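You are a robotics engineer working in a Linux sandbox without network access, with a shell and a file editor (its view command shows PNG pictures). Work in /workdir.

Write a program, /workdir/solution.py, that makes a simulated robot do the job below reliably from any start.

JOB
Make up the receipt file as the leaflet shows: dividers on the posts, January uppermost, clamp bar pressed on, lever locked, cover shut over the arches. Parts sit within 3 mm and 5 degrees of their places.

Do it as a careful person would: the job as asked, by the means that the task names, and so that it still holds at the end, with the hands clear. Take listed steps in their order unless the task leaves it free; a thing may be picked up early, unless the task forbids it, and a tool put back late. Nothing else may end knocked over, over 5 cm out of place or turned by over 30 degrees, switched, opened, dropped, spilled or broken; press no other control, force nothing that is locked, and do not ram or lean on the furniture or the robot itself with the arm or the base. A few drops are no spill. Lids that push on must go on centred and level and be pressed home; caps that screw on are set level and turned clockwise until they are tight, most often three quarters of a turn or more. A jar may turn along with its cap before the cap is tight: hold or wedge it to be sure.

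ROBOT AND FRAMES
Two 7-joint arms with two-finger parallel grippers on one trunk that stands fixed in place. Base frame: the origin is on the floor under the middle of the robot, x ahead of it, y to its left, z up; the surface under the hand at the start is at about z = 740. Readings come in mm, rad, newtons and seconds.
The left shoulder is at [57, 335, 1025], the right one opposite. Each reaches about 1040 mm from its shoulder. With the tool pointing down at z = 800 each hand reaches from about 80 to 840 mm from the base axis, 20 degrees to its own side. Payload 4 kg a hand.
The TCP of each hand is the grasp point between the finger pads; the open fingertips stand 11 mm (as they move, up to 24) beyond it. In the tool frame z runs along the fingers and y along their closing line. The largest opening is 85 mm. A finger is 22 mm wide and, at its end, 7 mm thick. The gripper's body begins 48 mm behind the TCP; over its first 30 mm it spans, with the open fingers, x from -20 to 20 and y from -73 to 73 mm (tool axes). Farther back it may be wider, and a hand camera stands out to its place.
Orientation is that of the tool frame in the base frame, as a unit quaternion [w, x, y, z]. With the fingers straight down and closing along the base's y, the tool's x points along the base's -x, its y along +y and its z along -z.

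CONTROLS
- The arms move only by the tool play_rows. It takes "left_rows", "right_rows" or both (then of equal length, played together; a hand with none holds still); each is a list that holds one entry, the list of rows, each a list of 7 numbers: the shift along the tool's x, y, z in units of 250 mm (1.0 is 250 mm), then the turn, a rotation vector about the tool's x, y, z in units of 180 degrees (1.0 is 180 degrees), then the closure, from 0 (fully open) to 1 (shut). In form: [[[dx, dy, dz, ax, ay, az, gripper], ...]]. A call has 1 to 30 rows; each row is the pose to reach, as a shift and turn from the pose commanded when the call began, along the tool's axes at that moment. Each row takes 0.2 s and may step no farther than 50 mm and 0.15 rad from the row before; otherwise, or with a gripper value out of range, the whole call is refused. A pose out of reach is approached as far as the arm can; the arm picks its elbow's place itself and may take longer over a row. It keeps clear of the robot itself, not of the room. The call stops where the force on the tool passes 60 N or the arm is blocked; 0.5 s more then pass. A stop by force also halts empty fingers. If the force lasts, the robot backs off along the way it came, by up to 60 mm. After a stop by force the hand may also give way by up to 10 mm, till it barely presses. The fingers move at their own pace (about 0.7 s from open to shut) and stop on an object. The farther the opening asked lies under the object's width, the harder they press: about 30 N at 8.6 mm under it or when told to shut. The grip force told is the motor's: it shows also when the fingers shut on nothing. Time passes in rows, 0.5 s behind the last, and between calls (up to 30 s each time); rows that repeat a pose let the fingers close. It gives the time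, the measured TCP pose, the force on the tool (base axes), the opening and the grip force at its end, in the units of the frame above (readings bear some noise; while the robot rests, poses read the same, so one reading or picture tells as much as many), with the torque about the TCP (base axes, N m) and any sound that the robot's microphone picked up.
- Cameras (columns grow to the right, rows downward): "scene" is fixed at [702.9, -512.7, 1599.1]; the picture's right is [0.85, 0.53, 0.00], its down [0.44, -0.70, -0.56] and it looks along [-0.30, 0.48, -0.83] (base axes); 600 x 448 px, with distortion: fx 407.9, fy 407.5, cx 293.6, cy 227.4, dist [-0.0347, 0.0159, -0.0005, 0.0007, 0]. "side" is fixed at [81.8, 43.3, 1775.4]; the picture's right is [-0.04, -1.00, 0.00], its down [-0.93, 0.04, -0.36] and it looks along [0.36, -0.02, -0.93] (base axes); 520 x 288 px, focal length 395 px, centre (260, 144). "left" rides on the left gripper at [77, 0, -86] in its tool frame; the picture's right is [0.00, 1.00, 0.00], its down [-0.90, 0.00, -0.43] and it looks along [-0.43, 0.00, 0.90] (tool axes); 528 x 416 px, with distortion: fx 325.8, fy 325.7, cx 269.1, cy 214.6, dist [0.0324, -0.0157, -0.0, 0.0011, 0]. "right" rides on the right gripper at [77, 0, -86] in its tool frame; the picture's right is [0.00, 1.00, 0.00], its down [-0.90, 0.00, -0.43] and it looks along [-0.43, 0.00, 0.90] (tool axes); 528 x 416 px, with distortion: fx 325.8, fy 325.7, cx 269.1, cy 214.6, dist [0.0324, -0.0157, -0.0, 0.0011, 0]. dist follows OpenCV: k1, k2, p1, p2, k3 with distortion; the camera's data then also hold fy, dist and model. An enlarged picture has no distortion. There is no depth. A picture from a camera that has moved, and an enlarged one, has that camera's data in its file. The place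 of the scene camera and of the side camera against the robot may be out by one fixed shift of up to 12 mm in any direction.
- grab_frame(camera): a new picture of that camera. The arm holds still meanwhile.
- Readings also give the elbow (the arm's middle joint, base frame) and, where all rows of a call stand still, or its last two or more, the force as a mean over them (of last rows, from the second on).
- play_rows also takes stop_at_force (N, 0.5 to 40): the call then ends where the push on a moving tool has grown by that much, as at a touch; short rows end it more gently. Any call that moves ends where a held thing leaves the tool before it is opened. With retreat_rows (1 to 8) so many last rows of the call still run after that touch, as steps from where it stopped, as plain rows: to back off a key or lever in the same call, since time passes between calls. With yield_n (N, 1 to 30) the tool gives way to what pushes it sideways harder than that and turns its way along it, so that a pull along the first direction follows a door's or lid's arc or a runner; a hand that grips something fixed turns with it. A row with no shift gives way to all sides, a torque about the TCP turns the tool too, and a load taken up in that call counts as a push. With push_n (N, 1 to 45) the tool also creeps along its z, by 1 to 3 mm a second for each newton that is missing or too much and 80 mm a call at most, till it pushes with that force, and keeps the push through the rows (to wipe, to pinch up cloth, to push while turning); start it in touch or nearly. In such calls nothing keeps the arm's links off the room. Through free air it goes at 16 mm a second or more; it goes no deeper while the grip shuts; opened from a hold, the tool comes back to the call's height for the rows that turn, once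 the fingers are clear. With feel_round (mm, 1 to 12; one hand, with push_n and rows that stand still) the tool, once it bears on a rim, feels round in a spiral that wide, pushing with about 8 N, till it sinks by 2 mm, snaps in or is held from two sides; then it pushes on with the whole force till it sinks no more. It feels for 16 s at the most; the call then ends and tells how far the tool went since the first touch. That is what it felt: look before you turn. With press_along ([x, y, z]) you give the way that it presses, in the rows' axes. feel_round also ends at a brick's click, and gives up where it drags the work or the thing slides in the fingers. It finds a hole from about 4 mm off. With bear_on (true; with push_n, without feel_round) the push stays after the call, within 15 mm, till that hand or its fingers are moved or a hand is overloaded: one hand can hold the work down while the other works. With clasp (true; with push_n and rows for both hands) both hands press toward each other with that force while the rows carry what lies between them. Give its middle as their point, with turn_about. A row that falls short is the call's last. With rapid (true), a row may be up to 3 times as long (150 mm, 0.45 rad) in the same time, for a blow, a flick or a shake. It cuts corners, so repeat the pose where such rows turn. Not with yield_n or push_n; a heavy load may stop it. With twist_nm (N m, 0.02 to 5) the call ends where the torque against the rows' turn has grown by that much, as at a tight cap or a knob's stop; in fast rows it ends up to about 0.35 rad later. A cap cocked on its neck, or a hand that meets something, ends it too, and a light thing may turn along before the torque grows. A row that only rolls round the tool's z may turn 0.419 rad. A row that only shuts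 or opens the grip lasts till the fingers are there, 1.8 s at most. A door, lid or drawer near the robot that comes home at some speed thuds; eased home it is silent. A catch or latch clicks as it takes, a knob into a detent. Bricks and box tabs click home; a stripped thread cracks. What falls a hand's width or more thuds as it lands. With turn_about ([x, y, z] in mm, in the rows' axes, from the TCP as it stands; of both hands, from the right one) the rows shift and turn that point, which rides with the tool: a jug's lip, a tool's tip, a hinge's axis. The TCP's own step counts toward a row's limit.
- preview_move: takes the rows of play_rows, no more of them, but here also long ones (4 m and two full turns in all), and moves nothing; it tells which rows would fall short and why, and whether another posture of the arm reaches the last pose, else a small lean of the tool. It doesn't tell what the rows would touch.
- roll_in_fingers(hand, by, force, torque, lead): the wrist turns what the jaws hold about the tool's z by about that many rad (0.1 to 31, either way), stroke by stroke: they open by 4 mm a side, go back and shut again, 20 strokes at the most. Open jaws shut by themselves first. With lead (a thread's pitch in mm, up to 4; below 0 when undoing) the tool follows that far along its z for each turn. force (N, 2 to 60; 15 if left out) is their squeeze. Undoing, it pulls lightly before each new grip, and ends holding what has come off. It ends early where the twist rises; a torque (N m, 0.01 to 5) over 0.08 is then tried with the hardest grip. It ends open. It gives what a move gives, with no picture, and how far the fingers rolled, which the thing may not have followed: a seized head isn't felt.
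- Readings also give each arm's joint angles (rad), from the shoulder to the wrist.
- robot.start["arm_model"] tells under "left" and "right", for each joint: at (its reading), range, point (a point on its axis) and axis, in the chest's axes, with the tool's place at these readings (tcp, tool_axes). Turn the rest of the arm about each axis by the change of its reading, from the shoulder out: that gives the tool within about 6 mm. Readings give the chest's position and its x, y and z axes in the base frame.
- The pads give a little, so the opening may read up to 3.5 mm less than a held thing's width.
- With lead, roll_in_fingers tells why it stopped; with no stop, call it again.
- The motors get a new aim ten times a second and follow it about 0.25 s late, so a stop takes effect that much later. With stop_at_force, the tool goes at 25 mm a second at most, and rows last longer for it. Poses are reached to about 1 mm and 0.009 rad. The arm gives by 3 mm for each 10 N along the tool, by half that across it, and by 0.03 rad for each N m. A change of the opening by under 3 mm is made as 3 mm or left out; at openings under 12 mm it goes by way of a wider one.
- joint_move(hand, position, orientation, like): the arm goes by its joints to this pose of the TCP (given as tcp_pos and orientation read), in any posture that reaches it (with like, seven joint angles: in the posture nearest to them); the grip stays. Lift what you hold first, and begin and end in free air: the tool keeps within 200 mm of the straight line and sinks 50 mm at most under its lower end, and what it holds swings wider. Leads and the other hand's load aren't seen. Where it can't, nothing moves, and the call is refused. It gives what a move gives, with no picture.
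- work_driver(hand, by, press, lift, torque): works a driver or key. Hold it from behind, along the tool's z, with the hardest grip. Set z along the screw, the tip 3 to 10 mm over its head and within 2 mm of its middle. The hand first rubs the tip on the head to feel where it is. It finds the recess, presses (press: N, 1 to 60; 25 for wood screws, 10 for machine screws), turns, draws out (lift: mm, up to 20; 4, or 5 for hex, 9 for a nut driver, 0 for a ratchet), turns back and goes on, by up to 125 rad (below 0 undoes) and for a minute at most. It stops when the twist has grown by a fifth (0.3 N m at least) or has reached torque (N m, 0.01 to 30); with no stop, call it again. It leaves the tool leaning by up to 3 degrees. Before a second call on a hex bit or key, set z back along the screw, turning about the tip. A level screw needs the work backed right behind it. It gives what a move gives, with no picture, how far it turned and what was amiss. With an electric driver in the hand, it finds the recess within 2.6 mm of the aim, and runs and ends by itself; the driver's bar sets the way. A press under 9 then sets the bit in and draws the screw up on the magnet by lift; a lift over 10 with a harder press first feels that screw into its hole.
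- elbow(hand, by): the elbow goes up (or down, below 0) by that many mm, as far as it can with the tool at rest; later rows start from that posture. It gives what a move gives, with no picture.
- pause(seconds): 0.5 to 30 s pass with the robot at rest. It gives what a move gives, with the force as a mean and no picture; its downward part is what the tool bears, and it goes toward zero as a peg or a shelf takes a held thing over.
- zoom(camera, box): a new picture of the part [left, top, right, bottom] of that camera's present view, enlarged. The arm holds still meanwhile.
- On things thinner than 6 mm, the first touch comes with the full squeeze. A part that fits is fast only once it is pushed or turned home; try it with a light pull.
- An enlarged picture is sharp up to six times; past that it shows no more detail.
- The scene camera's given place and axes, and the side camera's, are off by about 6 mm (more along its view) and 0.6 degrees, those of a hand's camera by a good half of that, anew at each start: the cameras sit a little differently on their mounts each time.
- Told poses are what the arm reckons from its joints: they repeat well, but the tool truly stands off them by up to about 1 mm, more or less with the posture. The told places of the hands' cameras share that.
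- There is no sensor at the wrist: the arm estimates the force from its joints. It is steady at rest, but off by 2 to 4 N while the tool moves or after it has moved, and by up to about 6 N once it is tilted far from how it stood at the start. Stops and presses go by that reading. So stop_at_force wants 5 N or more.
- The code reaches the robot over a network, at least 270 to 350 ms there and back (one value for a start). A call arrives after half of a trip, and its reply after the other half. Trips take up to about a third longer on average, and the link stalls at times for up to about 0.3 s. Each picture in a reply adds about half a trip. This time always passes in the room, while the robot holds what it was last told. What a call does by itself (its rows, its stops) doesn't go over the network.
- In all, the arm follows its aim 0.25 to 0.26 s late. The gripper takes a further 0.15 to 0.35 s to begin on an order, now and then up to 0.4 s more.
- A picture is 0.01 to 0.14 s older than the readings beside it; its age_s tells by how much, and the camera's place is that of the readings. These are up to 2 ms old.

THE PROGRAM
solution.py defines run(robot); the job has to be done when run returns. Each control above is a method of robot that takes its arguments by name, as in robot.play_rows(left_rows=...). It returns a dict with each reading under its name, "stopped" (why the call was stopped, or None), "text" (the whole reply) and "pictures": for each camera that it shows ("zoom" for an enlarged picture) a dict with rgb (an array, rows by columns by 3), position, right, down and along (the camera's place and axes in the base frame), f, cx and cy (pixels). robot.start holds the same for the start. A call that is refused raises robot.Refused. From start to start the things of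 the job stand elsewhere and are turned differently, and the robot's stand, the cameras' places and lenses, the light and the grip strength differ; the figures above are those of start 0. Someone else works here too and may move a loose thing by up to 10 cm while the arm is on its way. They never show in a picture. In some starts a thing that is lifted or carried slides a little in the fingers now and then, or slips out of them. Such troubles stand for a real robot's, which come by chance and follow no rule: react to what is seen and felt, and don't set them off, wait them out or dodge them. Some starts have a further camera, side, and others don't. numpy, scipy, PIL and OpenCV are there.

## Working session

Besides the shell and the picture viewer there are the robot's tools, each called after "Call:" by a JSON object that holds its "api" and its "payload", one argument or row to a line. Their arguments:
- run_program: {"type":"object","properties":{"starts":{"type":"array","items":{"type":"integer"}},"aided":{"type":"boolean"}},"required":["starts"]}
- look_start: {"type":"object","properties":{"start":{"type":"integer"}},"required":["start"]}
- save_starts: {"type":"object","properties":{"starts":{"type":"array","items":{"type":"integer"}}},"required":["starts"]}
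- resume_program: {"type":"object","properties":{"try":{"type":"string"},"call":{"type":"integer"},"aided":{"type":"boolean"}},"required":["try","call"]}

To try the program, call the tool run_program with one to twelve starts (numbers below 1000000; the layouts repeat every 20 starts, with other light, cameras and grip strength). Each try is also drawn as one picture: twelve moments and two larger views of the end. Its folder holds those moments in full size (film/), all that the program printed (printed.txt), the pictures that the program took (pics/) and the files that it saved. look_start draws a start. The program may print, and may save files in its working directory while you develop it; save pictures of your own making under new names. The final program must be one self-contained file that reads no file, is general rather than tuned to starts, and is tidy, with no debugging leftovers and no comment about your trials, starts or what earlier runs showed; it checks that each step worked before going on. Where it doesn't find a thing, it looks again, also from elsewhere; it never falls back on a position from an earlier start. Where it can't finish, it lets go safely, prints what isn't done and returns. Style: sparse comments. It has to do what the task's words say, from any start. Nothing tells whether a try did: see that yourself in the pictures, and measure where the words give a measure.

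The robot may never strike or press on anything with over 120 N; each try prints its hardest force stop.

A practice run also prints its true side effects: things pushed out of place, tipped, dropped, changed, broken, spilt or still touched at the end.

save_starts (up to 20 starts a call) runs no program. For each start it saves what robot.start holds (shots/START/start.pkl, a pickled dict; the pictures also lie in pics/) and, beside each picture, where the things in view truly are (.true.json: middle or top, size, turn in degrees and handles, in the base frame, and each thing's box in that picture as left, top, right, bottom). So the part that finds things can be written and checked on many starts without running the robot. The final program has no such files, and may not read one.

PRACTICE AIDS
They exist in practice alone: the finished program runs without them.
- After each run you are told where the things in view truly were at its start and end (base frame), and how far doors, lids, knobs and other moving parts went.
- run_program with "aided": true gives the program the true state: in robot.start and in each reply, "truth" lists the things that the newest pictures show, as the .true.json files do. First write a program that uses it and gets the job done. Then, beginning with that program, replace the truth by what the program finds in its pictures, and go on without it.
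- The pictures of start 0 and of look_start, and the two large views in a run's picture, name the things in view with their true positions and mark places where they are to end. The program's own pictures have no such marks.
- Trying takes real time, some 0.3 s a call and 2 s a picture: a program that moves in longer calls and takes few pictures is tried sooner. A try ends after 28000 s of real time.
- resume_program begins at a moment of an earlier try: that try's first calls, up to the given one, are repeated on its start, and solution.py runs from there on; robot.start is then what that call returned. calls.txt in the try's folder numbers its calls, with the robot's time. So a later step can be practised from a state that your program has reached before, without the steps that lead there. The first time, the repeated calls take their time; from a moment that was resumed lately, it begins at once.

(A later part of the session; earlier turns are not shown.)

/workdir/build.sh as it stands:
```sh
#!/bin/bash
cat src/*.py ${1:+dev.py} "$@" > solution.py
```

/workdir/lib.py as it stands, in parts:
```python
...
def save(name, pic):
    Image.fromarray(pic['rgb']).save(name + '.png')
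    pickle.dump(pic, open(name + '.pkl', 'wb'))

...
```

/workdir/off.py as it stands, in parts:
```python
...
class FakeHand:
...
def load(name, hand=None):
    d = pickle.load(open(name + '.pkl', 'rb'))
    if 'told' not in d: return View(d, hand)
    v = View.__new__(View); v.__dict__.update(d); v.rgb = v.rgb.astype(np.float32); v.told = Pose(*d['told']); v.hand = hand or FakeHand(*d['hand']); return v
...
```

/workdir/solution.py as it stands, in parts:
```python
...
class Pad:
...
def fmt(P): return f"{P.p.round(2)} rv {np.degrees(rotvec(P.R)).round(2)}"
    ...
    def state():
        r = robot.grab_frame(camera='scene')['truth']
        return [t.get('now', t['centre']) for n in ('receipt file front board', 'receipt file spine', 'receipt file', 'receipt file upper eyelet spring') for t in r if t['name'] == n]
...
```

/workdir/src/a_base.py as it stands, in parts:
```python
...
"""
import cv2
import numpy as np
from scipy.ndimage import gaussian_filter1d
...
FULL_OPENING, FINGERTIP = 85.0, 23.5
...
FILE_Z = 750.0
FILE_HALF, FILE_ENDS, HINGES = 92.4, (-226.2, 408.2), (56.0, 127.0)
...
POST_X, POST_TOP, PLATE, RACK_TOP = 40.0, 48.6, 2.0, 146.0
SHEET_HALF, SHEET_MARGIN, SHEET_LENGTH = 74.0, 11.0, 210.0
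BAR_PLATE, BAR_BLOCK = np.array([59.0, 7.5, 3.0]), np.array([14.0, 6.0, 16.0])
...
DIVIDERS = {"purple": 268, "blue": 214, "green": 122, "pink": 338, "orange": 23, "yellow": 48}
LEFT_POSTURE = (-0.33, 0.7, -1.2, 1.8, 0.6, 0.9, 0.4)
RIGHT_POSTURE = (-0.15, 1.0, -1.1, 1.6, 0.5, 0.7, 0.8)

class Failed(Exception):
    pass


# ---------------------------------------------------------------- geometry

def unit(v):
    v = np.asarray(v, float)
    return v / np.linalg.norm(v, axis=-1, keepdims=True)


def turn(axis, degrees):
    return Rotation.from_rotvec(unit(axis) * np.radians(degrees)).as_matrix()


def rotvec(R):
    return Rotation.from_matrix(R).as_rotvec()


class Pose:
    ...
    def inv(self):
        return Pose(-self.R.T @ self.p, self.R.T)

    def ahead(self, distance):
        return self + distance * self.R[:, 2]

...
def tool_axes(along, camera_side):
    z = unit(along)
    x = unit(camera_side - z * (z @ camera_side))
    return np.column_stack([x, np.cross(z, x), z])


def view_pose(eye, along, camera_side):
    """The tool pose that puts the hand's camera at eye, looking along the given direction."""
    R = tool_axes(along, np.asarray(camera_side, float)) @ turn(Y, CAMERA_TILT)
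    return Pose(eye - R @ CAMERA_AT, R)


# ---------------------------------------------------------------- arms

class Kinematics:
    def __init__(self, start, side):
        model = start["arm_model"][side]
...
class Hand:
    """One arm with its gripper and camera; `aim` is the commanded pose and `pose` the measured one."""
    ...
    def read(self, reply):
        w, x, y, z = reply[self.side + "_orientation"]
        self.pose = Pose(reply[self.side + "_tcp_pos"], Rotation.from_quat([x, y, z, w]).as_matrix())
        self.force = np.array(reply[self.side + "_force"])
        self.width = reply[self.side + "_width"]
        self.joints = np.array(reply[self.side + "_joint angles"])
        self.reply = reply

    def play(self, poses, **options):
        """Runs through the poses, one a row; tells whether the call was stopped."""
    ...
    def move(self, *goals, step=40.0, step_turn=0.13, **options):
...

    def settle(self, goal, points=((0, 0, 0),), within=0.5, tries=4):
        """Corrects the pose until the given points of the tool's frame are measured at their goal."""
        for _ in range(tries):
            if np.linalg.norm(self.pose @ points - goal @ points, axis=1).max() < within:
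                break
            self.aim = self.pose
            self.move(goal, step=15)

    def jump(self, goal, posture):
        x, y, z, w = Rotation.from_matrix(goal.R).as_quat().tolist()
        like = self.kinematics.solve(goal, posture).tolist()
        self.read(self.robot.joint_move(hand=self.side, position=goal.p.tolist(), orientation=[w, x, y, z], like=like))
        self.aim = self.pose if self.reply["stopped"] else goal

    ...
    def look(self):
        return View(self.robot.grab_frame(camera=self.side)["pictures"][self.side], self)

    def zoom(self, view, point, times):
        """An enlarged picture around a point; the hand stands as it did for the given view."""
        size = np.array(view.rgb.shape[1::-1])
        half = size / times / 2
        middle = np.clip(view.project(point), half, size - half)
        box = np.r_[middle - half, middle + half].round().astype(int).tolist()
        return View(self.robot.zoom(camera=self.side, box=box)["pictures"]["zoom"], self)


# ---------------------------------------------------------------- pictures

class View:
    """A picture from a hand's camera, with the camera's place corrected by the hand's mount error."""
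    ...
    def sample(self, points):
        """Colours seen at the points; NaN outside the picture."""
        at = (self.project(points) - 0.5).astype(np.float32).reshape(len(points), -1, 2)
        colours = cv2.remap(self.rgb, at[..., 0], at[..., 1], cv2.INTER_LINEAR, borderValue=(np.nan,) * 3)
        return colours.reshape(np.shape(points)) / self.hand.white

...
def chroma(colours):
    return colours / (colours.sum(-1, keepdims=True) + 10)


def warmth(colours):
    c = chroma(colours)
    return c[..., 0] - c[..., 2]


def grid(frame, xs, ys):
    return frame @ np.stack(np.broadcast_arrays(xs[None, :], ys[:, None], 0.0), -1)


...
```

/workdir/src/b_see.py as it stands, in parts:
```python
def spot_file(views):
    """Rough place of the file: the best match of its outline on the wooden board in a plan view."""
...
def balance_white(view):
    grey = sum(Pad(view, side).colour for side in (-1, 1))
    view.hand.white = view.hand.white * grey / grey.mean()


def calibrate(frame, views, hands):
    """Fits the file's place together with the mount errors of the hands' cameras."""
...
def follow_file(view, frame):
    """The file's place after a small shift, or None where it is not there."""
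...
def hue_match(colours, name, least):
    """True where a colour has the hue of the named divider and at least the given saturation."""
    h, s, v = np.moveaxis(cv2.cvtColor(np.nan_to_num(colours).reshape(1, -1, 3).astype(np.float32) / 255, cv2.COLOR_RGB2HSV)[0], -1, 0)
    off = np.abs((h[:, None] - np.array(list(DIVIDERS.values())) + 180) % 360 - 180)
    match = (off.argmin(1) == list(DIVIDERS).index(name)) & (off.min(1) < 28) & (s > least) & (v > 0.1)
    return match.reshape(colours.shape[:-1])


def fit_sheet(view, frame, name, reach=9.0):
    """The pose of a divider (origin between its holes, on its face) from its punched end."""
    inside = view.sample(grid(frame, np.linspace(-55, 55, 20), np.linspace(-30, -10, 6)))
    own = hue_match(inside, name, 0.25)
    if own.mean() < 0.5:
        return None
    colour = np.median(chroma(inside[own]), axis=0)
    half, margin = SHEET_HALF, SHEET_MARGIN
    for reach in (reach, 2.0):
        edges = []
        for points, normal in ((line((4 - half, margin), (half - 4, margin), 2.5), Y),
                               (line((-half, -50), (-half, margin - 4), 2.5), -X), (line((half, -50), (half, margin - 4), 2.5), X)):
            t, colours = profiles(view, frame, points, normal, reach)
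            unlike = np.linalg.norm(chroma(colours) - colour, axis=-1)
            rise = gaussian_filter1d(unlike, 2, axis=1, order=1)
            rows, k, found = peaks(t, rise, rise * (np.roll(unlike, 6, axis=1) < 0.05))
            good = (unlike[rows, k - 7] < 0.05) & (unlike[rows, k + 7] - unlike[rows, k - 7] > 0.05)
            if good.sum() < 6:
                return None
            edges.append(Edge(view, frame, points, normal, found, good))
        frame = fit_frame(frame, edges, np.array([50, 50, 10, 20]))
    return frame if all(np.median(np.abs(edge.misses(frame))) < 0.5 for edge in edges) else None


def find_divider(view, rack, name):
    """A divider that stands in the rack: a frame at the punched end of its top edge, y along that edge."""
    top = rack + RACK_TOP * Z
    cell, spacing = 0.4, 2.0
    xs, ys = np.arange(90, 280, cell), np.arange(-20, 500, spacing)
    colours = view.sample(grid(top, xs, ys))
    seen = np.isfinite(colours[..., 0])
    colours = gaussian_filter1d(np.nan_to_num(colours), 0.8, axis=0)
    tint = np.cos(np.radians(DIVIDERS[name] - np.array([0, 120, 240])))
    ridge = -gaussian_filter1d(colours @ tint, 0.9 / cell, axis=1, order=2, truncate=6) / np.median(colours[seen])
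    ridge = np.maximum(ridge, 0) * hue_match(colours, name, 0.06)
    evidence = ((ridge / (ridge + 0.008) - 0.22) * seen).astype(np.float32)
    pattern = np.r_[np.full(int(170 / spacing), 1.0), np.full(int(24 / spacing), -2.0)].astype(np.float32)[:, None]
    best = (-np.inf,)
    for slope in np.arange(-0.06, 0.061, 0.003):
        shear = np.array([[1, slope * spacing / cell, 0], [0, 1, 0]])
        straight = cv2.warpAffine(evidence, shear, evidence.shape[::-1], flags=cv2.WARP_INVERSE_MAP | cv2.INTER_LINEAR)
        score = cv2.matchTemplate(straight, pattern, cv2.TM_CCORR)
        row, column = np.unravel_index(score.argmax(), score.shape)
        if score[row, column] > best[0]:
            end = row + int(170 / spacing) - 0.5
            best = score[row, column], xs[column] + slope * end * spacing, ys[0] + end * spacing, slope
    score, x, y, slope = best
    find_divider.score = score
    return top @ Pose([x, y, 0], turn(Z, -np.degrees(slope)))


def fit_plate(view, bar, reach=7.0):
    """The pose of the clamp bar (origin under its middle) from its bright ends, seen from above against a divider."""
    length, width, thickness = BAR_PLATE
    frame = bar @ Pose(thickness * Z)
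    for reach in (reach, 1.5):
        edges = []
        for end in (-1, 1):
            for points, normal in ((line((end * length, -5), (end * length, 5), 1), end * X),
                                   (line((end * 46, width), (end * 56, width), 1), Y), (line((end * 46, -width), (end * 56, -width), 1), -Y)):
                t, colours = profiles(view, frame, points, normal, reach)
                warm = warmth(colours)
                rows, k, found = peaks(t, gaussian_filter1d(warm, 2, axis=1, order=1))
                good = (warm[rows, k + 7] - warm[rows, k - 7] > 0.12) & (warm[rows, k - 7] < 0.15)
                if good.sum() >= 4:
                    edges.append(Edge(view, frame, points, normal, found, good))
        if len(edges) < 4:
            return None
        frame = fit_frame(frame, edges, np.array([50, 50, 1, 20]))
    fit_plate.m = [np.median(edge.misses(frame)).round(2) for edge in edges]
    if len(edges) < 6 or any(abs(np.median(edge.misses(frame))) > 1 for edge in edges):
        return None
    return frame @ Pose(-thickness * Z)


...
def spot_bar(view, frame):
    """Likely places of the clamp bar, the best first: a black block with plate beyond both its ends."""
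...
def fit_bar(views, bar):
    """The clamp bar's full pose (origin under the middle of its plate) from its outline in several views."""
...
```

```bash
cd /workdir && ls runs/013_start6 | head -5; ls runs/013_start6/pics | head -8; cat runs/013_start6/pics/$(ls runs/013_start6/pics | grep zoom.json | head -1); echo; head -c 700 runs/013_start6/calls.txt; echo; df -h . | tail -1; du -sh runs; cat t5.py; python - <<'EOF'
import pickle
st=pickle.load(open('shots/6/start.pkl','rb'))
print(st['arm_model']['right']['range']); print(st['arm_model']['left']['range'])
import numpy as np
for n in range(20):
    st=pickle.load(open(f'shots/{n}/start.pkl','rb')); print(n, st['left_tcp_pos'], st['right_tcp_pos'], st['chest position'], st['right_orientation'])
EOF
```

```text
blue_done.pkl
blue_done.png
blue_hover.pkl
blue_hover.png
blue_look.pkl
000_left.json
000_left.png
000_right.json
000_right.png
000_scene.json
000_scene.png
000_side.json
000_side.png
{"position": [534.3, -158.4, 1059.0], "right": [1.0, -0.0014, 0.003], "down": [0.0011, -0.7154, -0.6987], "along": [0.0032, 0.6987, -0.7154], "f": 525.2, "cx": 262.9, "cy": 254.6, "age_s": 0.034}
1 4.2 s joint_move
2 4.5 s grab_frame
3 11.2 s joint_move
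4 11.5 s grab_frame
5 14.4 s play_rows
6 14.7 s grab_frame
7 18.2 s play_rows
8 18.5 s grab_frame
9 19.4 s grab_frame
10 22.5 s play_rows
11 22.8 s grab_frame
12 23.5 s zoom
13 24.1 s grab_frame
14 25.7 s play_rows
15 28.5 s play_rows
16 30.5 s play_rows
17 32.1 s play_rows
18 38.1 s play_rows
19 38.5 s grab_frame
20 39.1 s zoom
21 41.1 s play_rows
22 42.3 s play_rows
23 42.6 s zoom
24 44.2 s play_rows
25 45.4 s play_rows
26 46.6 s play_rows
27 47.8 s play_rows
28 50.8 s play_rows
29 51.1 s grab_frame
30 53.1 s play_rows
31 53.4 s grab_frame
32 55.0 s play_rows
33 55.3 s grab_frame
34 57.1 s play_rows
35 57.4 s zoom
36 58.1 s grab_fra
/dev/vda        252G  2.2G   79G   3% /
732M	runs
from off import *
st=pickle.load(open('shots/6/start.pkl','rb'))
K=Kinematics(st,'right')
def chk(goal,seed):
    q=K.solve(goal,seed); t=K.forward(q)[0]
    m=np.minimum(q-K.limits[:,0],K.limits[:,1]-q)
    return f'{q.round(2)} err {np.linalg.norm(t.p-goal.p):.1f} {np.degrees(np.linalg.norm(rotvec(t.R.T@goal.R))):.1f} margin {m.min():.2f}@{m.argmin()+1}'
for fx,fy in ((332,-222),(432,-222),(332,-22),(432,-22)):
    F=Pose([fx,fy,750]); print(fx,fy)
    for a,tilt in ((0,15),(45,40),(88,60)):
        p=np.array([0,56,-1])+turn(X,a)@[0,17.4,276]
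        print('  ',a,chk(F@Pose(p,turn(X,tilt)@tool_axes(-Z,X)).ahead(-12),(-0.6, 1.0, -1.1, 1.6, 0.5, 0.7, -0.8)))
[[-3.05433, 3.05433], [-2.19911, 2.19911], [-3.05433, 3.05433], [0.03491, 2.53073], [-3.05433, 3.05433], [-2.04204, 2.04204], [-3.05433, 3.05433]]
[[-3.05433, 3.05433], [-2.19911, 2.19911], [-3.05433, 3.05433], [0.03491, 2.53073], [-3.05433, 3.05433], [-2.04204, 2.04204], [-3.05433, 3.05433]]
0 [533.5, 329.3, 996.3] [528.2, -128.7, 1031.6] [-0.1, -0.0, 1024.8] [0.0, 0.0, 1.0, 0.0]
1 [565.0, 307.5, 988.7] [438.1, -139.0, 1064.8] [0.1, -0.0, 1024.8] [0.0, -0.001, 1.0, 0.0]
2 [433.0, 154.4, 1067.4] [507.5, -195.3, 1022.7] [0.0, 0.0, 1024.9] [0.0, 0.0, 1.0, 0.001]
3 [470.5, 272.6, 1072.8] [435.0, -149.5, 1068.7] [0.2, -0.2, 1024.8] [0.0, 0.0, 1.0, 0.0]
4 [468.3, 276.1, 1075.1] [519.7, -160.0, 1001.5] [-0.0, -0.1, 1024.8] [0.001, -0.001, 1.0, 0.0]
5 [514.5, 175.0, 999.1] [494.0, -226.1, 1059.9] [0.2, 0.0, 1024.8] [0.001, -0.001, 1.0, 0.0]
6 [453.7, 74.3, 1059.5] [471.3, -270.6, 1047.2] [0.0, -0.0, 1024.8] [0.001, 0.0, 1.0, 0.0]
7 [486.2, 241.5, 1055.4] [444.9, -116.3, 1046.3] [-0.0, -0.1, 1024.7] [0.0, 0.0, 1.0, -0.001]
8 [415.6, 195.7, 1084.7] [520.1, -157.9, 1023.1] [-0.1, -0.0, 1024.5] [0.001, -0.002, 1.0, 0.001]
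9 [472.7, 268.0, 1050.9] [444.9, -115.8, 1062.4] [0.0, 0.0, 1024.8] [-0.001, 0.0, 1.0, 0.0]
10 [448.8, 99.6, 1049.1] [480.7, -253.9, 1014.3] [-0.0, -0.1, 1024.8] [0.0, 0.0, 1.0, 0.0]
11 [498.9, 216.7, 1011.5] [448.4, -101.9, 1035.1] [-0.1, -0.0, 1024.7] [0.0, 0.0, 1.0, 0.0]
12 [413.8, 200.7, 1076.7] [433.8, -154.3, 1091.8] [0.2, -0.0, 1024.9] [0.001, 0.001, 1.0, 0.0]
13 [455.2, 296.2, 1057.1] [375.0, -30.1, 1038.8] [-0.0, 0.1, 1024.7] [0.0, -0.001, 1.0, 0.0]
14 [520.8, 155.1, 995.3] [476.9, -260.3, 1002.6] [-0.0, -0.2, 1024.9] [0.0, 0.0, 1.0, 0.0]
15 [550.2, 300.2, 989.9] [431.7, -156.5, 1067.2] [-0.1, -0.1, 1024.9] [0.0, -0.001, 1.0, 0.0]
16 [475.9, 262.1, 1052.3] [442.9, -123.6, 1064.3] [0.0, -0.1, 1024.7] [0.0, -0.001, 1.0, 0.0]
17 [484.0, 247.1, 1068.5] [500.8, -211.0, 1057.6] [-0.0, 0.1, 1025.0] [0.001, 0.0, 1.0, 0.001]
18 [408.5, 211.6, 1084.4] [443.7, -121.5, 1067.9] [-0.1, 0.0, 1024.8] [0.0, 0.0, 1.0, 0.0]
19 [424.8, 175.2, 1084.1] [444.3, -116.7, 1065.9] [-0.1, -0.0, 1024.8] [0.0, -0.001, 1.0, 0.001]
```

```bash
cd /workdir && ls runs/013_start6/film | head -20; ls runs/024_start6 | head -30; cat runs/013_start6/printed.txt | grep -E "lies|truth|seen" | cut -c1-200 | head -50
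```

```text
00_0s.png
01_23s.png
02_38s.png
03_57s.png
04_79s.png
05_99s.png
06_116s.png
07_138s.png
08_162s.png
09_195s.png
10_218s.png
11_255s.png
c0.pkl
c0.png
c180.pkl
c180.png
c184.pkl
c184.png
c186.pkl
c186.png
c187.pkl
c187.png
c_out.pkl
c_out.png
calls.txt
end.pkl
end.png
endz.pkl
endz.png
film
film.png
pics
printed.txt
solution.py
   truth {'name': 'filing board', 'centre': [465.0, -130.0, 758.0], 'yaw': -90.0, 'tilt': 0, 'foot_top_z': [740.0, 776.0]}
   truth {'name': 'purple divider', 'centre': [535.0, 30.0, 822.0], 'yaw': -90.0, 'tilt': 91, 'foot_top_z': [748.0, 896.0]}
stage pred [ -1.63 -34.59  60.91] rv [-14.84   0.05   0.26] seen [  0.43 -35.92  58.82] rv [-14.84   0.05   0.24]
hover pred [-0.09 -0.4  53.2 ] rv [-14.83  -0.03   0.  ] seen [-1.17 -0.89 52.96] rv [-14.83  -0.07   0.27]
   truth {'name': 'purple divider', 'centre': [382.0, -317.0, 785.0], 'yaw': -90.0, 'tilt': 15, 'foot_top_z': [754.0, 815.0]}
   truth {'name': 'purple divider', 'centre': [382.0, -318.0, 780.0], 'yaw': -90.0, 'tilt': 14, 'foot_top_z': [751.0, 809.0]}
   truth {'name': 'purple divider', 'centre': [382.0, -320.0, 780.0], 'yaw': -90.0, 'tilt': 13, 'foot_top_z': [751.0, 809.0]}
lies [-0.39 -1.14  0.91] rv [0.   0.   0.24]
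   truth {'name': 'purple divider', 'centre': [382.0, -322.0, 752.0], 'yaw': -90.0, 'tilt': 0, 'foot_top_z': [751.0, 753.0]}
   truth {'name': 'blue divider', 'centre': [601.0, -60.0, 822.0], 'yaw': -90.0, 'tilt': 91, 'foot_top_z': [748.0, 896.0]}
stage pred [ -0.29 -35.78  60.17] rv [-1.499e+01  1.000e-02  3.700e-01] seen [  1.01 -36.51  59.21] rv [-14.99   0.02   0.35]
hover pred [-5.000e-02 -1.700e-01  5.395e+01] rv [-14.89  -0.05  -0.07] seen [ 0.14 -0.56 53.79] rv [-14.89  -0.06  -0.02]
   truth {'name': 'blue divider', 'centre': [381.0, -318.0, 786.0], 'yaw': -90.0, 'tilt': 15, 'foot_top_z': [757.0, 815.0]}
   truth {'name': 'blue divider', 'centre': [381.0, -319.0, 781.0], 'yaw': -90.0, 'tilt': 13, 'foot_top_z': [753.0, 809.0]}
   truth {'name': 'blue divider', 'centre': [382.0, -320.0, 781.0], 'yaw': -90.0, 'tilt': 13, 'foot_top_z': [753.0, 810.0]}
lies [ 1.29 -1.3   2.9 ] rv [0.   0.   0.21]
   truth {'name': 'blue divider', 'centre': [384.0, -323.0, 753.0], 'yaw': -90.0, 'tilt': 0, 'foot_top_z': [752.0, 754.0]}
   truth {'name': 'green divider', 'centre': [557.0, 0.0, 822.0], 'yaw': -90.0, 'tilt': 91, 'foot_top_z': [748.0, 896.0]}
stage pred [ 1.000e-02 -3.432e+01  6.013e+01] rv [-14.83  -0.31  -0.24] seen [  1.39 -35.03  57.22] rv [-14.83  -0.31  -0.21]
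hover pred [ 0.18  0.12 53.74] rv [-15.17   0.21  -0.12] seen [ 0.45 -0.37 53.73] rv [-15.17   0.2   -0.06]
lies [ 1.24 -1.59  3.41] rv [0.   0.   0.03]
   truth {'name': 'green divider', 'centre': [383.0, -323.0, 754.0], 'yaw': -90.0, 'tilt': 0, 'foot_top_z': [753.0, 755.0]}
   truth {'name': 'pink divider', 'centre': [623.0, -90.0, 822.0], 'yaw': -90.0, 'tilt': 91, 'foot_top_z': [748.0, 896.0]}
stage pred [ 2.000e-02 -3.510e+01  6.027e+01] rv [-15.06  -0.2   -0.11] seen [  1.67 -35.66  58.41] rv [-15.06  -0.2   -0.1 ]
hover pred [-2.02 -0.55 53.35] rv [-15.11  -0.04   0.24] seen [-1.96 -1.11 53.31] rv [-15.11  -0.05   0.26]
lies [ 1.41 -1.35  6.03] rv [0.   0.   0.18]
   truth {'name': 'pink divider', 'centre': [384.0, -323.0, 755.0], 'yaw': -90.0, 'tilt': 0, 'foot_top_z': [754.0, 756.0]}
   truth {'name': 'orange divider', 'centre': [513.0, 60.0, 822.0], 'yaw': -90.0, 'tilt': 91, 'foot_top_z': [748.0, 896.0]}
stage pred [ -0.11 -35.14  60.79] rv [-14.86  -0.48   0.08] seen [  1.45 -36.15  59.  ] rv [-14.86  -0.49   0.21]
hover pred [-0.36 -0.26 53.76] rv [-15.11  -0.04  -0.11] seen [-0.61 -0.72 53.47] rv [-15.11  -0.04  -0.12]
lies [ 1.49 -1.52  6.36] rv [0.   0.   0.18]
   truth {'name': 'orange divider', 'centre': [384.0, -323.0, 756.0], 'yaw': -90.0, 'tilt': 0, 'foot_top_z': [755.0, 758.0]}
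   truth {'name': 'yellow divider', 'centre': [579.0, -30.0, 822.0], 'yaw': -90.0, 'tilt': 91, 'foot_top_z': [748.0, 896.0]}
stage pred [ -0.63 -35.78  61.42] rv [-14.95  -0.14   0.11] seen [  0.91 -36.85  59.36] rv [-14.95  -0.13   0.03]
hover pred [-4.000e-02  2.000e-01  5.444e+01] rv [-14.95   0.28   0.12] seen [-2.100e-01 -1.000e-02  5.398e+01] rv [-14.95   0.28   0.13]
lies None
   truth {'name': 'yellow divider', 'centre': [384.0, -323.0, 757.0], 'yaw': -90.0, 'tilt': 0, 'foot_top_z': [756.0, 759.0]}
```

```bash
cd /workdir && python - <<'EOF'
s=open('src/a_base.py').read()
s=s.replace('''    def settle(self''','''    def travel(self, *goals, **options):
        """A move through free air. A half turn goes with the camera forward, which keeps the wrist within its range."""
        way = [self.aim]
        for goal in goals:
            if np.linalg.norm(rotvec(way[-1].R.T @ goal.R)) > 2.2:
                way.append(Pose((way[-1].p + goal.p) / 2, tool_axes(way[-1].R[:, 2] + goal.R[:, 2], X)))
            way.append(goal)
        if self.move(*way[1:], **options):
            raise Failed(f"the {self.side} arm did not get through ({self.reply['stopped'] or 'out of reach'})")

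    def press(self, force, **options):
        self.play([self.aim] * 3, push_n=force, press_along=(-Z @ self.aim.R).tolist(), **options)

    def settle(self''')
s=s.replace('''        return View(self.robot.zoom(camera=self.side, box=box)["pictures"]["zoom"], self)
''','''        return View(self.robot.zoom(camera=self.side, box=box)["pictures"]["zoom"], self)

    def close_up(self, point, times):
        return self.zoom(self.look(), point, times)
''')
open('src/a_base.py','w').write(s)

s=open('src/b_see.py').read()
s=s.replace('''def fit_sheet(view, frame, name, reach=9.0):
    """The pose of a divider (origin between its holes, on its face) from its punched end."""
    inside = view.sample(grid(frame, np.linspace(-55, 55, 20), np.linspace(-30, -10, 6)))
    own = hue_match(inside, name, 0.25)
    if own.mean() < 0.5:
        return None
    colour = np.median(chroma(inside[own]), axis=0)
    half, margin = SHEET_HALF, SHEET_MARGIN
    for reach in (reach, 2.0):
''','''def sheet_colour(view, frame, name):
    inside = view.sample(grid(frame, np.linspace(-50, 50, 20), np.linspace(-45, -15, 8)))
    own = hue_match(inside, name, 0.25)
    return np.median(chroma(inside[own]), axis=0) if own.mean() > 0.5 else None


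def spot_sheet(view, frame, name):
    """Rough pose of a held divider that may have slid in its own plane."""
    colour = sheet_colour(view, frame, name)
    if colour is None:
        return None
    best = (-np.inf, None)
    xs, ys = np.arange(-130.0, 131), np.arange(-110.0, 71)
    x, y = np.meshgrid(xs[40:-40], ys[40:-40])
    inward = np.minimum(SHEET_HALF - np.abs(x), SHEET_MARGIN - y)
    pattern = (np.sign(inward) * (np.abs(inward) < 12)).astype(np.float32)
    for yaw in np.arange(-12, 12.1, 1.5):
        turned = frame @ Pose(R=turn(Z, yaw))
        unlike = np.nan_to_num(np.linalg.norm(chroma(view.sample(grid(turned, xs, ys))) - colour, axis=-1), nan=0.06)
        score = cv2.matchTemplate(np.clip((0.06 - unlike) / 0.02, -1, 1).astype(np.float32), pattern, cv2.TM_CCORR)
        row, column = np.unravel_index(score.argmax(), score.shape)
        if score[row, column] > best[0]:
            best = score[row, column], turned @ Pose([column - 40, row - 40, 0])
    return best[1]


def fit_sheet(view, frame, name):
    """The pose of a divider (origin between its holes, on its face) from its punched end."""
    colour = sheet_colour(view, frame, name)
    if colour is None:
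        return None
    half, margin = SHEET_HALF, SHEET_MARGIN
    for reach in (6.0, 2.0):
''')
s=s.replace('''    find_divider.score = score
    return top @ Pose([x, y, 0], turn(Z, -np.degrees(slope)))''','''    find_divider.score = score
    return top @ Pose([x, y, 0], turn(Z, -np.degrees(slope))) if score > 12 else None''')
s=s.replace('''def fit_plate(view, bar, reach=7.0):''','''def fit_plate(view, bar):''').replace("    for reach in (reach, 1.5):","    for reach in (7.0, 1.5):")
s+='''

def cover_is_shut(view, frame):
    """A cover that has not caught stands high, and from above the posts it hides the wood beyond the file's end."""
    beyond = warmth(view.sample(grid(frame, np.linspace(-70, 70, 15), FILE_ENDS[0] - np.linspace(8, 16, 5))))
    dividers = warmth(view.sample(grid(frame, np.linspace(-70, 70, 15), np.linspace(-190, -30, 15))))
    cover_is_shut.m = np.mean(beyond > 0.12), np.mean(dividers < 0.12)
    return np.mean(beyond > 0.12) > 0.8 and np.mean(dividers < 0.12) > 0.95
'''
open('src/b_see.py','w').write(s)
EOF
cat > src/c_job.py <<'EOF'


# ---------------------------------------------------------------- the job

class Job:
    def __init__(self, robot):
        self.robot = robot
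        self.left, self.right = Hand(robot, "left"), Hand(robot, "right")
        self.file = self.rack = self.rack_view = None

    def survey(self):
        left, right = hands = self.left, self.right
        views = [View(self.robot.start["pictures"][hand.side], hand) for hand in hands]
        for view in views:
            balance_white(view)
        for x, y in ((420, 100), (480, -100), (380, 0)):
            rough = spot_file(views)
            if rough is not None:
                right.jump(rough @ view_pose([40, -170, 420], -Z, Y), RIGHT_POSTURE)
                views.append(right.look())
                left.jump(rough @ view_pose([20, 240, 420], -Z, -Y), LEFT_POSTURE)
                views.append(left.look())
                left.travel(rough @ OVER_POSTS)
                views.append(left.look())
                right.travel(rough @ OVER_RACK)
                views.append(right.look())
                self.file = self.rack = calibrate(rough, views, hands)
                self.rack_view = views[-1]
                if self.file is not None:
                    return
            left.jump(view_pose([x, y + 220, 1220], -Z, -Y), LEFT_POSTURE)
            right.jump(view_pose([x, y - 220, 1220], -Z, Y), RIGHT_POSTURE)
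            views = [hand.look() for hand in hands]
        raise Failed("the file was not found")

    def watch_posts(self):
        """A picture from above the posts, which also keeps track of the file, for it lies loose."""
        view = self.left.look()
        self.file = follow_file(view, self.file) or self.file
        return view

    def carry(self, *goals, **options):
        """Moves the right hand with a thing in it; tells whether it met something."""
        hand = self.right
        try:
            hand.travel(*goals, **options)
            stop = None
        except Failed as failure:
            stop = failure
            hand.grip(0)
        if hand.width < 0.6:
            raise Lost("it slipped out of the fingers")
        if stop and "stop_at_force" not in options:
            raise stop
        return stop is not None

    def align(self, goal, hold):
        """Brings the holes of the held thing to their goal."""
        self.carry(goal @ hold.inv(), step=15)
        self.right.settle(goal @ hold.inv(), hold @ [POST_X * X, -POST_X * X])

    def height(self, hold):
        return (self.file.inv() @ self.right.pose @ hold).p[2]

    # ------------------------------------------------------------ dividers

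    def file_divider(self, name, level):
        for _ in range(4):
            try:
                hold = self.draw_divider(name)
                if hold is not None:
                    return self.thread_divider(name, level, hold)
            except Lost:
                self.right.opening = 12
                self.right.travel(self.right.aim + 80 * Z)
            self.rack_view = None
        raise Failed("it could not be taken from the rack")

    def draw_divider(self, name):
        """Draws a divider from the rack by its tab corner and gives its pose in the tool's frame."""
        hand = self.right
        divider = self.rack_view and find_divider(self.rack_view, self.rack, name)
        if divider is None:
            hand.opening = FULL_OPENING
            hand.travel(self.lifted(hand, 220), self.rack @ OVER_RACK)
            self.rack_view = hand.look()
            divider = find_divider(self.rack_view, self.rack, name)
            if divider is None:
                return None
        hand.opening = 12
        lookout = (Pose(divider.p, self.rack.R) @ DIVIDER_GRIP).ahead(-45) + 40 * Z
        hand.travel(self.lifted(hand, lookout.p[2] - FILE_Z), lookout)
        divider = find_divider(hand.close_up(divider @ (-100 * Y), 1.8), self.rack, name)
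        if divider is None:
            return None
        grip = divider @ DIVIDER_GRIP
        hand.travel(grip.ahead(-45))
        hand.settle(grip.ahead(-45), within=0.8)
        hand.move(grip, step=12, stop_at_force=6)
        if np.linalg.norm(hand.pose.p - grip.p) < 5:
            hand.grip(0)
        if not 0.6 < hand.width < 2.2:
            hand.grip(12)
            hand.travel(hand.aim.ahead(-45))
            return None
        hold = hand.pose.inv() @ divider @ Pose([-0.5, -SHEET_MARGIN, -SHEET_HALF], turn(Y, -90))
        self.carry(grip + 40 * Z, step=15)
        clear = self.rack @ Pose([(self.rack.inv() @ grip.p)[0], -229, 207], DIVIDER_GRIP.R)
        stage = self.slanted(-35, POST_TOP + 12) @ hold.inv()
        self.carry(grip + self.rack.R @ [0, -100, 60], clear, stage + 30 * Z, stage)
        return hold

    def slanted(self, y, z):
        """A divider's pose with its tab end raised, so that the hand clears the table."""
        return self.file @ Pose([0, y, z], turn(X, -15))

    def lifted(self, hand, height):
        return hand.aim + max(0, FILE_Z + height - hand.aim.p[2]) * Z

    def see_sheet(self, view, name, expected):
        rough = spot_sheet(view, expected, name) if view else expected
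        return rough and fit_sheet(self.left.zoom(self.posts_view, rough @ (-20 * Y), 3), rough, name)

    def thread_divider(self, name, level, hold):
        hand = self.right
        for attempt in range(4):
            if attempt:
                self.carry(self.slanted(0, POST_TOP + 12) @ hold.inv(), self.slanted(-35 - 6 * attempt, POST_TOP + 12) @ hold.inv(), step=10)
            view = self.posts_view = self.watch_posts()
            sheet = self.see_sheet(view, name, hand.pose @ hold)
            for _ in range(3):
                if sheet is None:
                    break
                hold = hand.pose.inv() @ sheet
                self.align(self.slanted(-0.4, POST_TOP + 5), hold)
                sheet = self.see_sheet(None, name, hand.pose @ hold)
                if sheet and np.abs((self.file.inv() @ sheet @ (POST_X * X))[:2] - [POST_X, -0.4]).max() < 0.8:
                    break
            if sheet is None:
                continue
            hold = hand.pose.inv() @ sheet
            bottom = self.slanted(0, 8.5 + level) @ hold.inv()
            if self.carry(self.slanted(-0.4, POST_TOP - 6) @ hold.inv(), bottom, step=5, stop_at_force=5) and 20 < self.height(hold) < POST_TOP - 12:
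                self.carry(bottom, step=5, stop_at_force=7)
            if self.height(hold) < 24:
                break
        else:
            raise Failed("its holes did not find the posts")
        hand.grip(12)
        hand.travel(hand.aim + self.file.R @ WITHDRAW[level], step=15)
        sheet = self.see_sheet(None, name, self.file + (PLATE + 1 + level) * Z)
        if sheet is None or np.linalg.norm((self.file.inv() @ sheet).p[:2]) > 4:
            print("not seen on posts", name)

    # ------------------------------------------------------------ clamp bar

    def mount_bar(self):
        for _ in range(4):
            try:
                bar = self.stage_bar(self.find_bar())
                if bar is not None and self.press_bar(bar):
                    return
            except Lost:
                pass
            self.right.grip(42)
            self.right.travel(self.right.aim.ahead(-40))
        raise Failed("it could not be brought onto the posts")

    def find_bar(self):
        hand = self.right
        self.left.travel(self.file @ LEFT_ASIDE)
        hand.opening = FULL_OPENING
        hand.travel(self.lifted(hand, 200))
        for eye in ([140, -70, 400], [110, 130, 400], [40, -200, 400], [220, -180, 400], [20, 20, 400]):
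            hand.travel(self.file @ view_pose(eye, -Z, Y))
            for place in spot_bar(hand.look(), self.file):
                across = place.R[:, 1] * -np.sign(place.R[:, 1] @ [1, 0.5, 0])
                views = []
                for offset in (270 * Z + 140 * across, 290 * Z - 30 * across):
                    hand.travel(view_pose(place.p + offset, -offset, Y))
                    views.append(hand.close_up(place.p, 2.4))
                bar = fit_bar(views, place)
                if bar is not None:
                    return bar
        raise Failed("it was not found")

    def stage_bar(self, bar):
        """Lays the bar flat on the dividers, however it lay, and gives its pose there."""
        hand = self.right
        level = turn(Z, bar.yaw() % 180)
        normal = level.T @ bar.R[:, 2]
        roll = np.degrees(np.arctan2(-normal[1], normal[2]))
        bar = Pose(R=level @ turn(X, roll)) + (bar @ (9.5 * Z) + 1.5 * Z) 
        bar = bar.ahead(-9.5)
        lean = np.clip(roll, -18, 18)
        askew = roll - lean
        tip = bar @ ((5.5 + 11 * abs(np.sin(np.radians(askew)))) * Z)
        grip = Pose(tip, level @ turn(X, lean) @ tool_axes(-Z, -Y)).ahead(-FINGERTIP)
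        hand.opening = 42
        hand.travel(Pose([*grip.p[:2], FILE_Z + 170], grip.R), grip.ahead(-45))
        if not self.take_bar(grip):
            return None
        hold = hand.pose.inv() @ bar
        rest = askew - np.clip(askew, -40, 40)
        place = self.file @ Pose([0, -100, 8.5], turn(Z, 180 * (askew > 10)))
        down = place @ Pose(BAR_PLATE[1] * abs(np.sin(np.radians(rest))) * Z, turn(X, rest)) @ hold.inv()
        self.carry(hand.aim + 25 * Z, step=12)
        self.carry(self.lifted(hand, 170), Pose([*down.p[:2], FILE_Z + 170], down.R), down + 8 * Z)
        self.carry(down + -5 * Z, step=2, stop_at_force=5)
        hand.grip(42)
        hand.travel(hand.aim.ahead(-30), self.lifted(hand, 120), (self.file @ Pose([0, -100, 8.5]) @ BAR_GRIP).ahead(-110))
        self.left.travel(self.file @ OVER_POSTS)
        view = self.posts_view = self.watch_posts()
        return fit_plate(self.left.zoom(view, place.p, 4), Pose(place.p, self.file.R))

    def take_bar(self, grip):
        hand = self.right
        hand.travel(grip.ahead(-25))
        hand.settle(grip.ahead(-25), within=0.8)
        hand.move(grip, step=8, stop_at_force=6)
        if np.linalg.norm(hand.pose.p - grip.p) > 7:
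            return False
        hand.grip(0)
        return abs(hand.width - 2 * BAR_BLOCK[0]) < 3.5

    def press_bar(self, bar):
        hand = self.right
        bar = Pose([*bar.p[:2], FILE_Z + 8.5], bar.R)
        if not self.take_bar(bar @ BAR_GRIP):
            return False
        hold = hand.pose.inv() @ bar

        def at(y, z):
            return self.file @ Pose([0, y, z])

        for attempt in range(4):
            self.carry(hand.aim + (POST_TOP + 8 - self.height(hold)) * Z, at(-22 - 5 * attempt, POST_TOP + 5) @ hold.inv(), step=20)
            bar = fit_plate(self.left.zoom(self.watch_posts(), at(-22, POST_TOP).p, 4), hand.pose @ hold)
            if bar is None:
                continue
            hold = hand.pose.inv() @ bar
            self.align(at(0, POST_TOP + 3), hold)
            self.carry(at(0, 9) @ hold.inv(), step=3, stop_at_force=10)
            if self.height(hold) < POST_TOP - 10:
                break
        else:
            raise Failed("its holes did not find the posts")
        for force in (28, 38):
            hand.press(force)
            if "heard" in hand.reply["text"]:
                break
        hand.grip(40)
        hand.travel(hand.aim.ahead(-80))
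        bar = fit_plate(self.left.zoom(self.posts_view, self.file.p, 4), at(0, 8))
        if bar is None or np.linalg.norm((self.file.inv() @ bar).p[:2]) > 3:
            print("bar not seen on posts")
        return True

    # ------------------------------------------------------------ lever and cover

    def hold_file_down(self):
        hand = self.right
        hand.opening = 0
        touch = self.file @ Pose([0, -100, 8], tool_axes(turn(X, 20) @ -Z, -Y)).ahead(-FINGERTIP)
        hand.travel(Pose([*touch.p[:2], max(hand.aim.p[2], touch.p[2] + 40)], touch.R), touch + 9 * Z)
        hand.move(touch + -6 * Z, step=3, stop_at_force=6)
        hand.press(20, bear_on=True)

    def lock_lever(self):
        hand = self.left
        axes, corner, pivot = turn(Y, -10) @ tool_axes(-Z, X), np.array([-11, 0, FINGERTIP]), np.array([19, 8, 16])

        def finger(angle):
            return self.file @ Pose(pivot + turn(Y, angle) @ [-94, 0, 2] - axes @ corner, axes)

        for _ in range(3):
            self.watch_posts()
            self.hold_file_down()
            hand.grip(0)
            hand.travel(finger(78) + 100 * Z, finger(78) + 30 * Z, finger(76))
            jammed = hand.play([finger(angle) for angle in np.linspace(76, 6, 29)] + [finger(6)], stop_at_force=25)
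            # past its dead point the lever snaps down by itself, and the finger then finds it lying flat
            felt = not jammed and hand.move(finger(-7), step=2, stop_at_force=8)
            x, _, z = self.file.inv() @ hand.pose @ corner - pivot
            angle = np.degrees(np.arctan2(z - 2, -x))
            hand.travel(hand.aim + 30 * Z, self.lifted(hand, 200))
            hand.opening = FULL_OPENING
            hand.travel(self.file @ OVER_POSTS)
            if felt and -3 < angle < 4:
                return
        raise Failed("it did not snap down")

    def shut_cover(self):
        for _ in range(3):
            self.raise_front_board()
            if self.fold_cover():
                break
            self.left.travel(self.file @ OVER_POSTS)
        else:
            raise Failed("the front board did not stay up")
        for depth in (3, 6, 9):
            self.press_cover(depth)
            self.left.travel(self.file @ OVER_POSTS)
            if cover_is_shut(self.left.look(), self.file):
                return
            self.left.travel(self.file @ LEFT_ASIDE)
        raise Failed("it did not catch on the arches")

    def raise_front_board(self):
        """One fingertip presses on the board's free edge and takes it up by friction."""
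        hand, tip = self.left, np.array([0, -FULL_OPENING / 2, 11])
        self.watch_posts()
        self.hold_file_down()

        def finger(y, z, tilt=4):
            axes = turn(X, -tilt) @ tool_axes(-Z, X)
            return self.file @ Pose([0, y, z] - axes @ tip, axes)

        beside = FILE_ENDS[1] + 5
        hand.travel(finger(beside, 200), finger(beside, 5))
        hand.move(finger(beside, -7), step=2, stop_at_force=5)
        z = (self.file.inv() @ hand.pose @ tip)[2]
        hand.move(finger(beside - 14, z), step=2, stop_at_force=8)
        radius = (self.file.inv() @ hand.pose @ tip)[1] - HINGES[1] - 5
        hand.move(finger(HINGES[1] + radius, z))
        hand.play([finger(HINGES[1] + radius * np.cos(np.radians(angle)), z + radius * np.sin(np.radians(angle)),
                          np.interp(angle, [0, 40], [4, 10])) for angle in np.r_[2:20:2, 20:99.1:79 / 30, 99]])
        hand.travel(hand.aim + 15 * Z, hand.aim + self.file.R @ [0, 40, 30], self.file @ Pose([0, 330, 340], self.file.R.T @ hand.aim.R))

    def fold_cover(self):
        """Pinches the upright board and steers the spine upright first, so that the board comes down over the arches."""
        hand = self.right

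        def jaws(spine, board, tilt, side=0):
            axes = turn(X, tilt) @ tool_axes(-Z, X)
            return self.file @ Pose(free_edge(spine, board) - axes @ [0, side, FINGERTIP - 15], axes)

        hand.travel(hand.aim + 40 * Z)
        hand.opening = 44
        hand.travel(Pose(self.file @ [0, -100, 330], hand.aim.R), jaws(0, 99, 9).ahead(-30))
        hand.move(jaws(0, 99, 9), step=10, stop_at_force=6)
        hand.grip(0)
        if not 1 < hand.width < 5:
            hand.grip(44)
            hand.travel(hand.aim.ahead(-40), Pose(self.file @ [0, -100, 330], hand.aim.R))
            return False
        if hand.play([jaws(90 * min(1, 1.2 * k), 99 + 66 * k, 9 + 66 * k) for k in np.r_[np.linspace(0, 1, 29)[1:], 1]]):
            raise Failed("it stuck on its way")
        hand.opening = 16
        hand.move(jaws(90, 165, 75, 7), step=4)
        hand.play([jaws(90, board, 75, 7) for board in np.r_[np.linspace(165, 186, 15)[1:], 186]], stop_at_force=6)
        hand.travel(hand.aim + self.file.R @ (-25 * Y), step=5)
        return True

    def press_cover(self, depth):
        hand = self.right
        spot = free_edge(90, 191) + turn(X, 191) @ [0, -30, -1]
        touch = self.file @ Pose(spot, turn(X, 11) @ tool_axes(-Z, X)).ahead(-FINGERTIP)
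        hand.opening = 0
        hand.travel(self.lifted(hand, 130), touch.ahead(-70), touch.ahead(-40))
        hand.move(touch.ahead(depth), step=3, stop_at_force=15)
        hand.travel(touch.ahead(-100), touch.ahead(-100) + self.file.R @ [0, -120, 120])

    def let_go(self):
        """Sets down whatever is held and lifts both hands clear."""
        for hand in (self.right, self.left):
            try:
                if hand.opening == 0 and hand.width > 0.6:
                    hand.move(hand.aim + min(0, FILE_Z + 15 - hand.aim.p[2]) * Z, step=5, stop_at_force=6)
                    hand.grip(hand.width + 14)
                    hand.move(hand.aim.ahead(-50), step=12, stop_at_force=10)
                hand.move(self.lifted(hand, 250), step=12, stop_at_force=10)
            except self.robot.Refused:
                continue


def free_edge(spine, board):
    """The middle of the front board's free edge in the file's frame, with spine and board raised by these angles."""
    first, second = HINGES
    return [0, first, -1] + turn(X, spine) @ ((second - first) * Y) + turn(X, board) @ ((FILE_ENDS[1] - second) * Y)


def run(robot):
    job = Job(robot)
    steps = [("find the file", job.survey)]
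    steps += [(f"put the {name} divider on the posts", partial(job.file_divider, name, level)) for level, name in enumerate(DIVIDERS)]
    steps += [("press the clamp bar on", job.mount_bar), ("lock the lever", job.lock_lever), ("shut the cover", job.shut_cover)]
    for number, (task, step) in enumerate(steps):
        try:
            step()
        except (Failed, robot.Refused) as trouble:
            job.let_go()
            print(f"Could not {task}: {trouble}. Not done:", "; ".join(task for task, _ in steps[number:]))
            return
    print("The file is made up and shut.")
EOF
python - <<'EOF'
s=open('/workdir/src/a_base.py').read()
s=s.replace('''import cv2
''','''from functools import partial

import cv2
''',1)
s=s.replace('''class Failed(Exception):
    pass
''','''class Failed(Exception):
    pass


class Lost(Failed):
    pass
''')
s=s.replace('''

# ---------------------------------------------------------------- arms
''','''

OVER_POSTS = view_pose([-20, -10, 400], -Z, -Y)
OVER_RACK = view_pose([186, 150, 380], [0, 0.35, -1], Y)
LEFT_ASIDE = view_pose([20, 380, 420], -Z, -Y)
DIVIDER_GRIP = Pose([0, -202, 6], tool_axes(turn(X, -20) @ Y, Z))
BAR_GRIP = Pose([0, 0, 9.3], tool_axes(turn(X, 35) @ -Z, -Y)).ahead(-FINGERTIP)
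WITHDRAW = [55 * unit([a, -1, 0.27]) for a in (0.35, 0.2, 0.1, 0.0, 0.2, 0.1)]


# ---------------------------------------------------------------- arms
''')
open('/workdir/src/a_base.py','w').write(s)
EOF
python - <<'EOF'
import os; os.chdir('/workdir')
exec(open('/workdir/off.py').read())
print(DIVIDER_GRIP.R.round(3), tool_axes([0,np.cos(.349),-np.sin(.349)],Z).round(3))
print(BAR_GRIP.R.round(3), tool_axes([0,np.sin(.611),-np.cos(.611)],-Y).round(3))
hold=DIVIDER_GRIP.inv()@Pose([-0.5,-11,-74],turn(Y,-90))
T=Pose([0,0,8.5],turn(X,-15))@hold.inv(); print(T.p, T.R.round(3))
EOF
```

```text
[[ 0.     1.     0.   ]
 [ 0.342 -0.     0.94 ]
 [ 0.94   0.    -0.342]] [[ 0.     1.     0.   ]
 [ 0.342 -0.     0.94 ]
 [ 0.94   0.    -0.342]]
[[ 0.    -1.     0.   ]
 [-0.819  0.     0.574]
 [-0.574 -0.    -0.819]] [[ 0.    -1.     0.   ]
 [-0.819  0.     0.574]
 [-0.574 -0.    -0.819]]
[  80.         -184.62124234   57.4514747 ] [[ 0.94   0.    -0.342]
 [ 0.33  -0.259  0.908]
 [-0.089 -0.966 -0.243]]
```

```bash
cd /workdir && cat > dv.py <<'EOF'

import sys, re
LOG = open('log.txt', 'w', buffering=1)
J = [None]; NP = [0]
def log(*a): print(*a, file=LOG)
def caller():
    f = sys._getframe(2)
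    while f and not isinstance(f.f_locals.get('self'), Job) or (f and f.f_code.co_name in ('carry', 'align', 'w')): f = f.f_back
    return f'{f.f_code.co_name}:{f.f_lineno}' if f else '?'
def rel(P):
    F = J[0].file if J[0] and J[0].file else Pose()
    Q = F.inv() @ P
    return f"{Q.p.round(1).tolist()} rv{np.degrees(rotvec(Q.R)).round(1).tolist()}"
def extra(h): return ' '.join(l[:160] for l in h.reply['text'].split('\n') if re.search('heard|reach|short|left the|slid|slip', l) and not l.startswith('stopped'))
_play = Hand.play
def play(h, poses, **o):
    r = _play(h, poses, **o)
    F = J[0].file if J[0] and J[0].file else Pose()
    log(h.reply['clock'], h.side[0], caller(), (F.inv() @ poses[-1].p).round(1).tolist(), 'd', (h.pose.p - poses[-1].p).round(1).tolist(), 'F', h.force.round(1).tolist(), 'w', h.width,
        'STOP' if r else '', (h.reply['stopped'] or '')[:110], extra(h))
    return r
Hand.play = play
_View = View.__init__
def vinit(v, picture, hand):
    _View(v, picture, hand); NP[0] += 1; v.n = NP[0]
    os.makedirs('v', exist_ok=True)
    d = {k: x for k, x in v.__dict__.items() if k != 'rgb'}; d['hand'] = (hand.side, hand.mount_error, hand.white); d['told'] = (v.told.p, v.told.R)
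    F = J[0].file if J[0] and J[0].file else Pose(); d['file'] = (F.p, F.R)
    Image.fromarray(v.rgb.astype(np.uint8)).save(f'v/{v.n}.png', compress_level=1); pickle.dump(d, open(f'v/{v.n}.pk', 'wb'))
View.__init__ = vinit
def watch(name):
    f = globals()[name]
    def w(*a, **k):
        r = f(*a, **k)
        vs = [x.n for x in (a[0] if isinstance(a[0], list) else a[:1]) if isinstance(x, View)]
        given = [rel(x) for x in a[1:] if isinstance(x, Pose)] if name in ('fit_sheet', 'spot_sheet', 'fit_plate', 'fit_bar') else []
        out = [f'{rel(x)[:22]} {x.score:.2f}' for x in r] if isinstance(r, list) else (fmt(r) if name in ('calibrate', 'spot_file') else rel(r)) if isinstance(r, Pose) else r
        log('  ', name, 'v', vs, *[x for x in a if isinstance(x, str)], *given, '->', out, getattr(w, 'score', ''), getattr(w, 'm', ''))
        return r
    globals()[name] = w
for _n in ('spot_file', 'calibrate', 'follow_file', 'spot_sheet', 'fit_sheet', 'find_divider', 'fit_plate', 'spot_bar', 'fit_bar', 'cover_is_shut'): watch(_n)
def facts(job, tag):
    if 'truth' not in job.robot.start: return
    T = {}
    for c in ('scene', 'left'):
        T.update({t['name']: t for t in job.robot.grab_frame(camera=c).get('truth', [])})
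    log('TRUTH', tag, '; '.join(f"{n.replace('receipt file', 'rf').replace(' divider', '')} " + (str(t['now']) if 'now' in t else f"{t['centre']} {t.get('yaw')} {t.get('tilt')}") for n, t in T.items() if 'leaflet' not in n and 'table' not in n))
_init = Job.__init__
def jinit(job, robot): _init(job, robot); J[0] = job
Job.__init__ = jinit
def after(name):
    f = getattr(Job, name)
    def w(job, *a):
        try: return f(job, *a)
        except Exception as e: log('EXC', name, repr(e)); raise
        finally:
            log('DONE', name, *a[:1])
            pickle.dump({k: (getattr(job, k).p, getattr(job, k).R) for k in ('file', 'rack') if getattr(job, k)} | {h.side: (h.mount_error, h.white) for h in (job.left, job.right)}, open('state.pk', 'wb'))
            facts(job, name)
    setattr(Job, name, w)
for _n in ('survey', 'file_divider', 'mount_bar', 'lock_lever', 'shut_cover'): after(_n)
EOF
cat >> off.py <<'EOF'
def V(run, n):
    d = pickle.load(open(f'/workdir/runs/{run}/v/{n}.pk', 'rb'))
    v = View.__new__(View); v.__dict__.update(d); v.rgb = np.asarray(Image.open(f'/workdir/runs/{run}/v/{n}.png'), np.float32)
    st = pickle.load(open(f'/workdir/runs/{run}/state.pk', 'rb')); side = d['hand'][0]
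    v.told = Pose(*d['told']); v.hand = FakeHand(side, *st[side]); v.file = Pose(*d['file']); v.rack = Pose(*st['rack']); return v
EOF
./build.sh dv.py && python -c "import ast;ast.parse(open('solution.py').read())"
```

```text
(no output)
```

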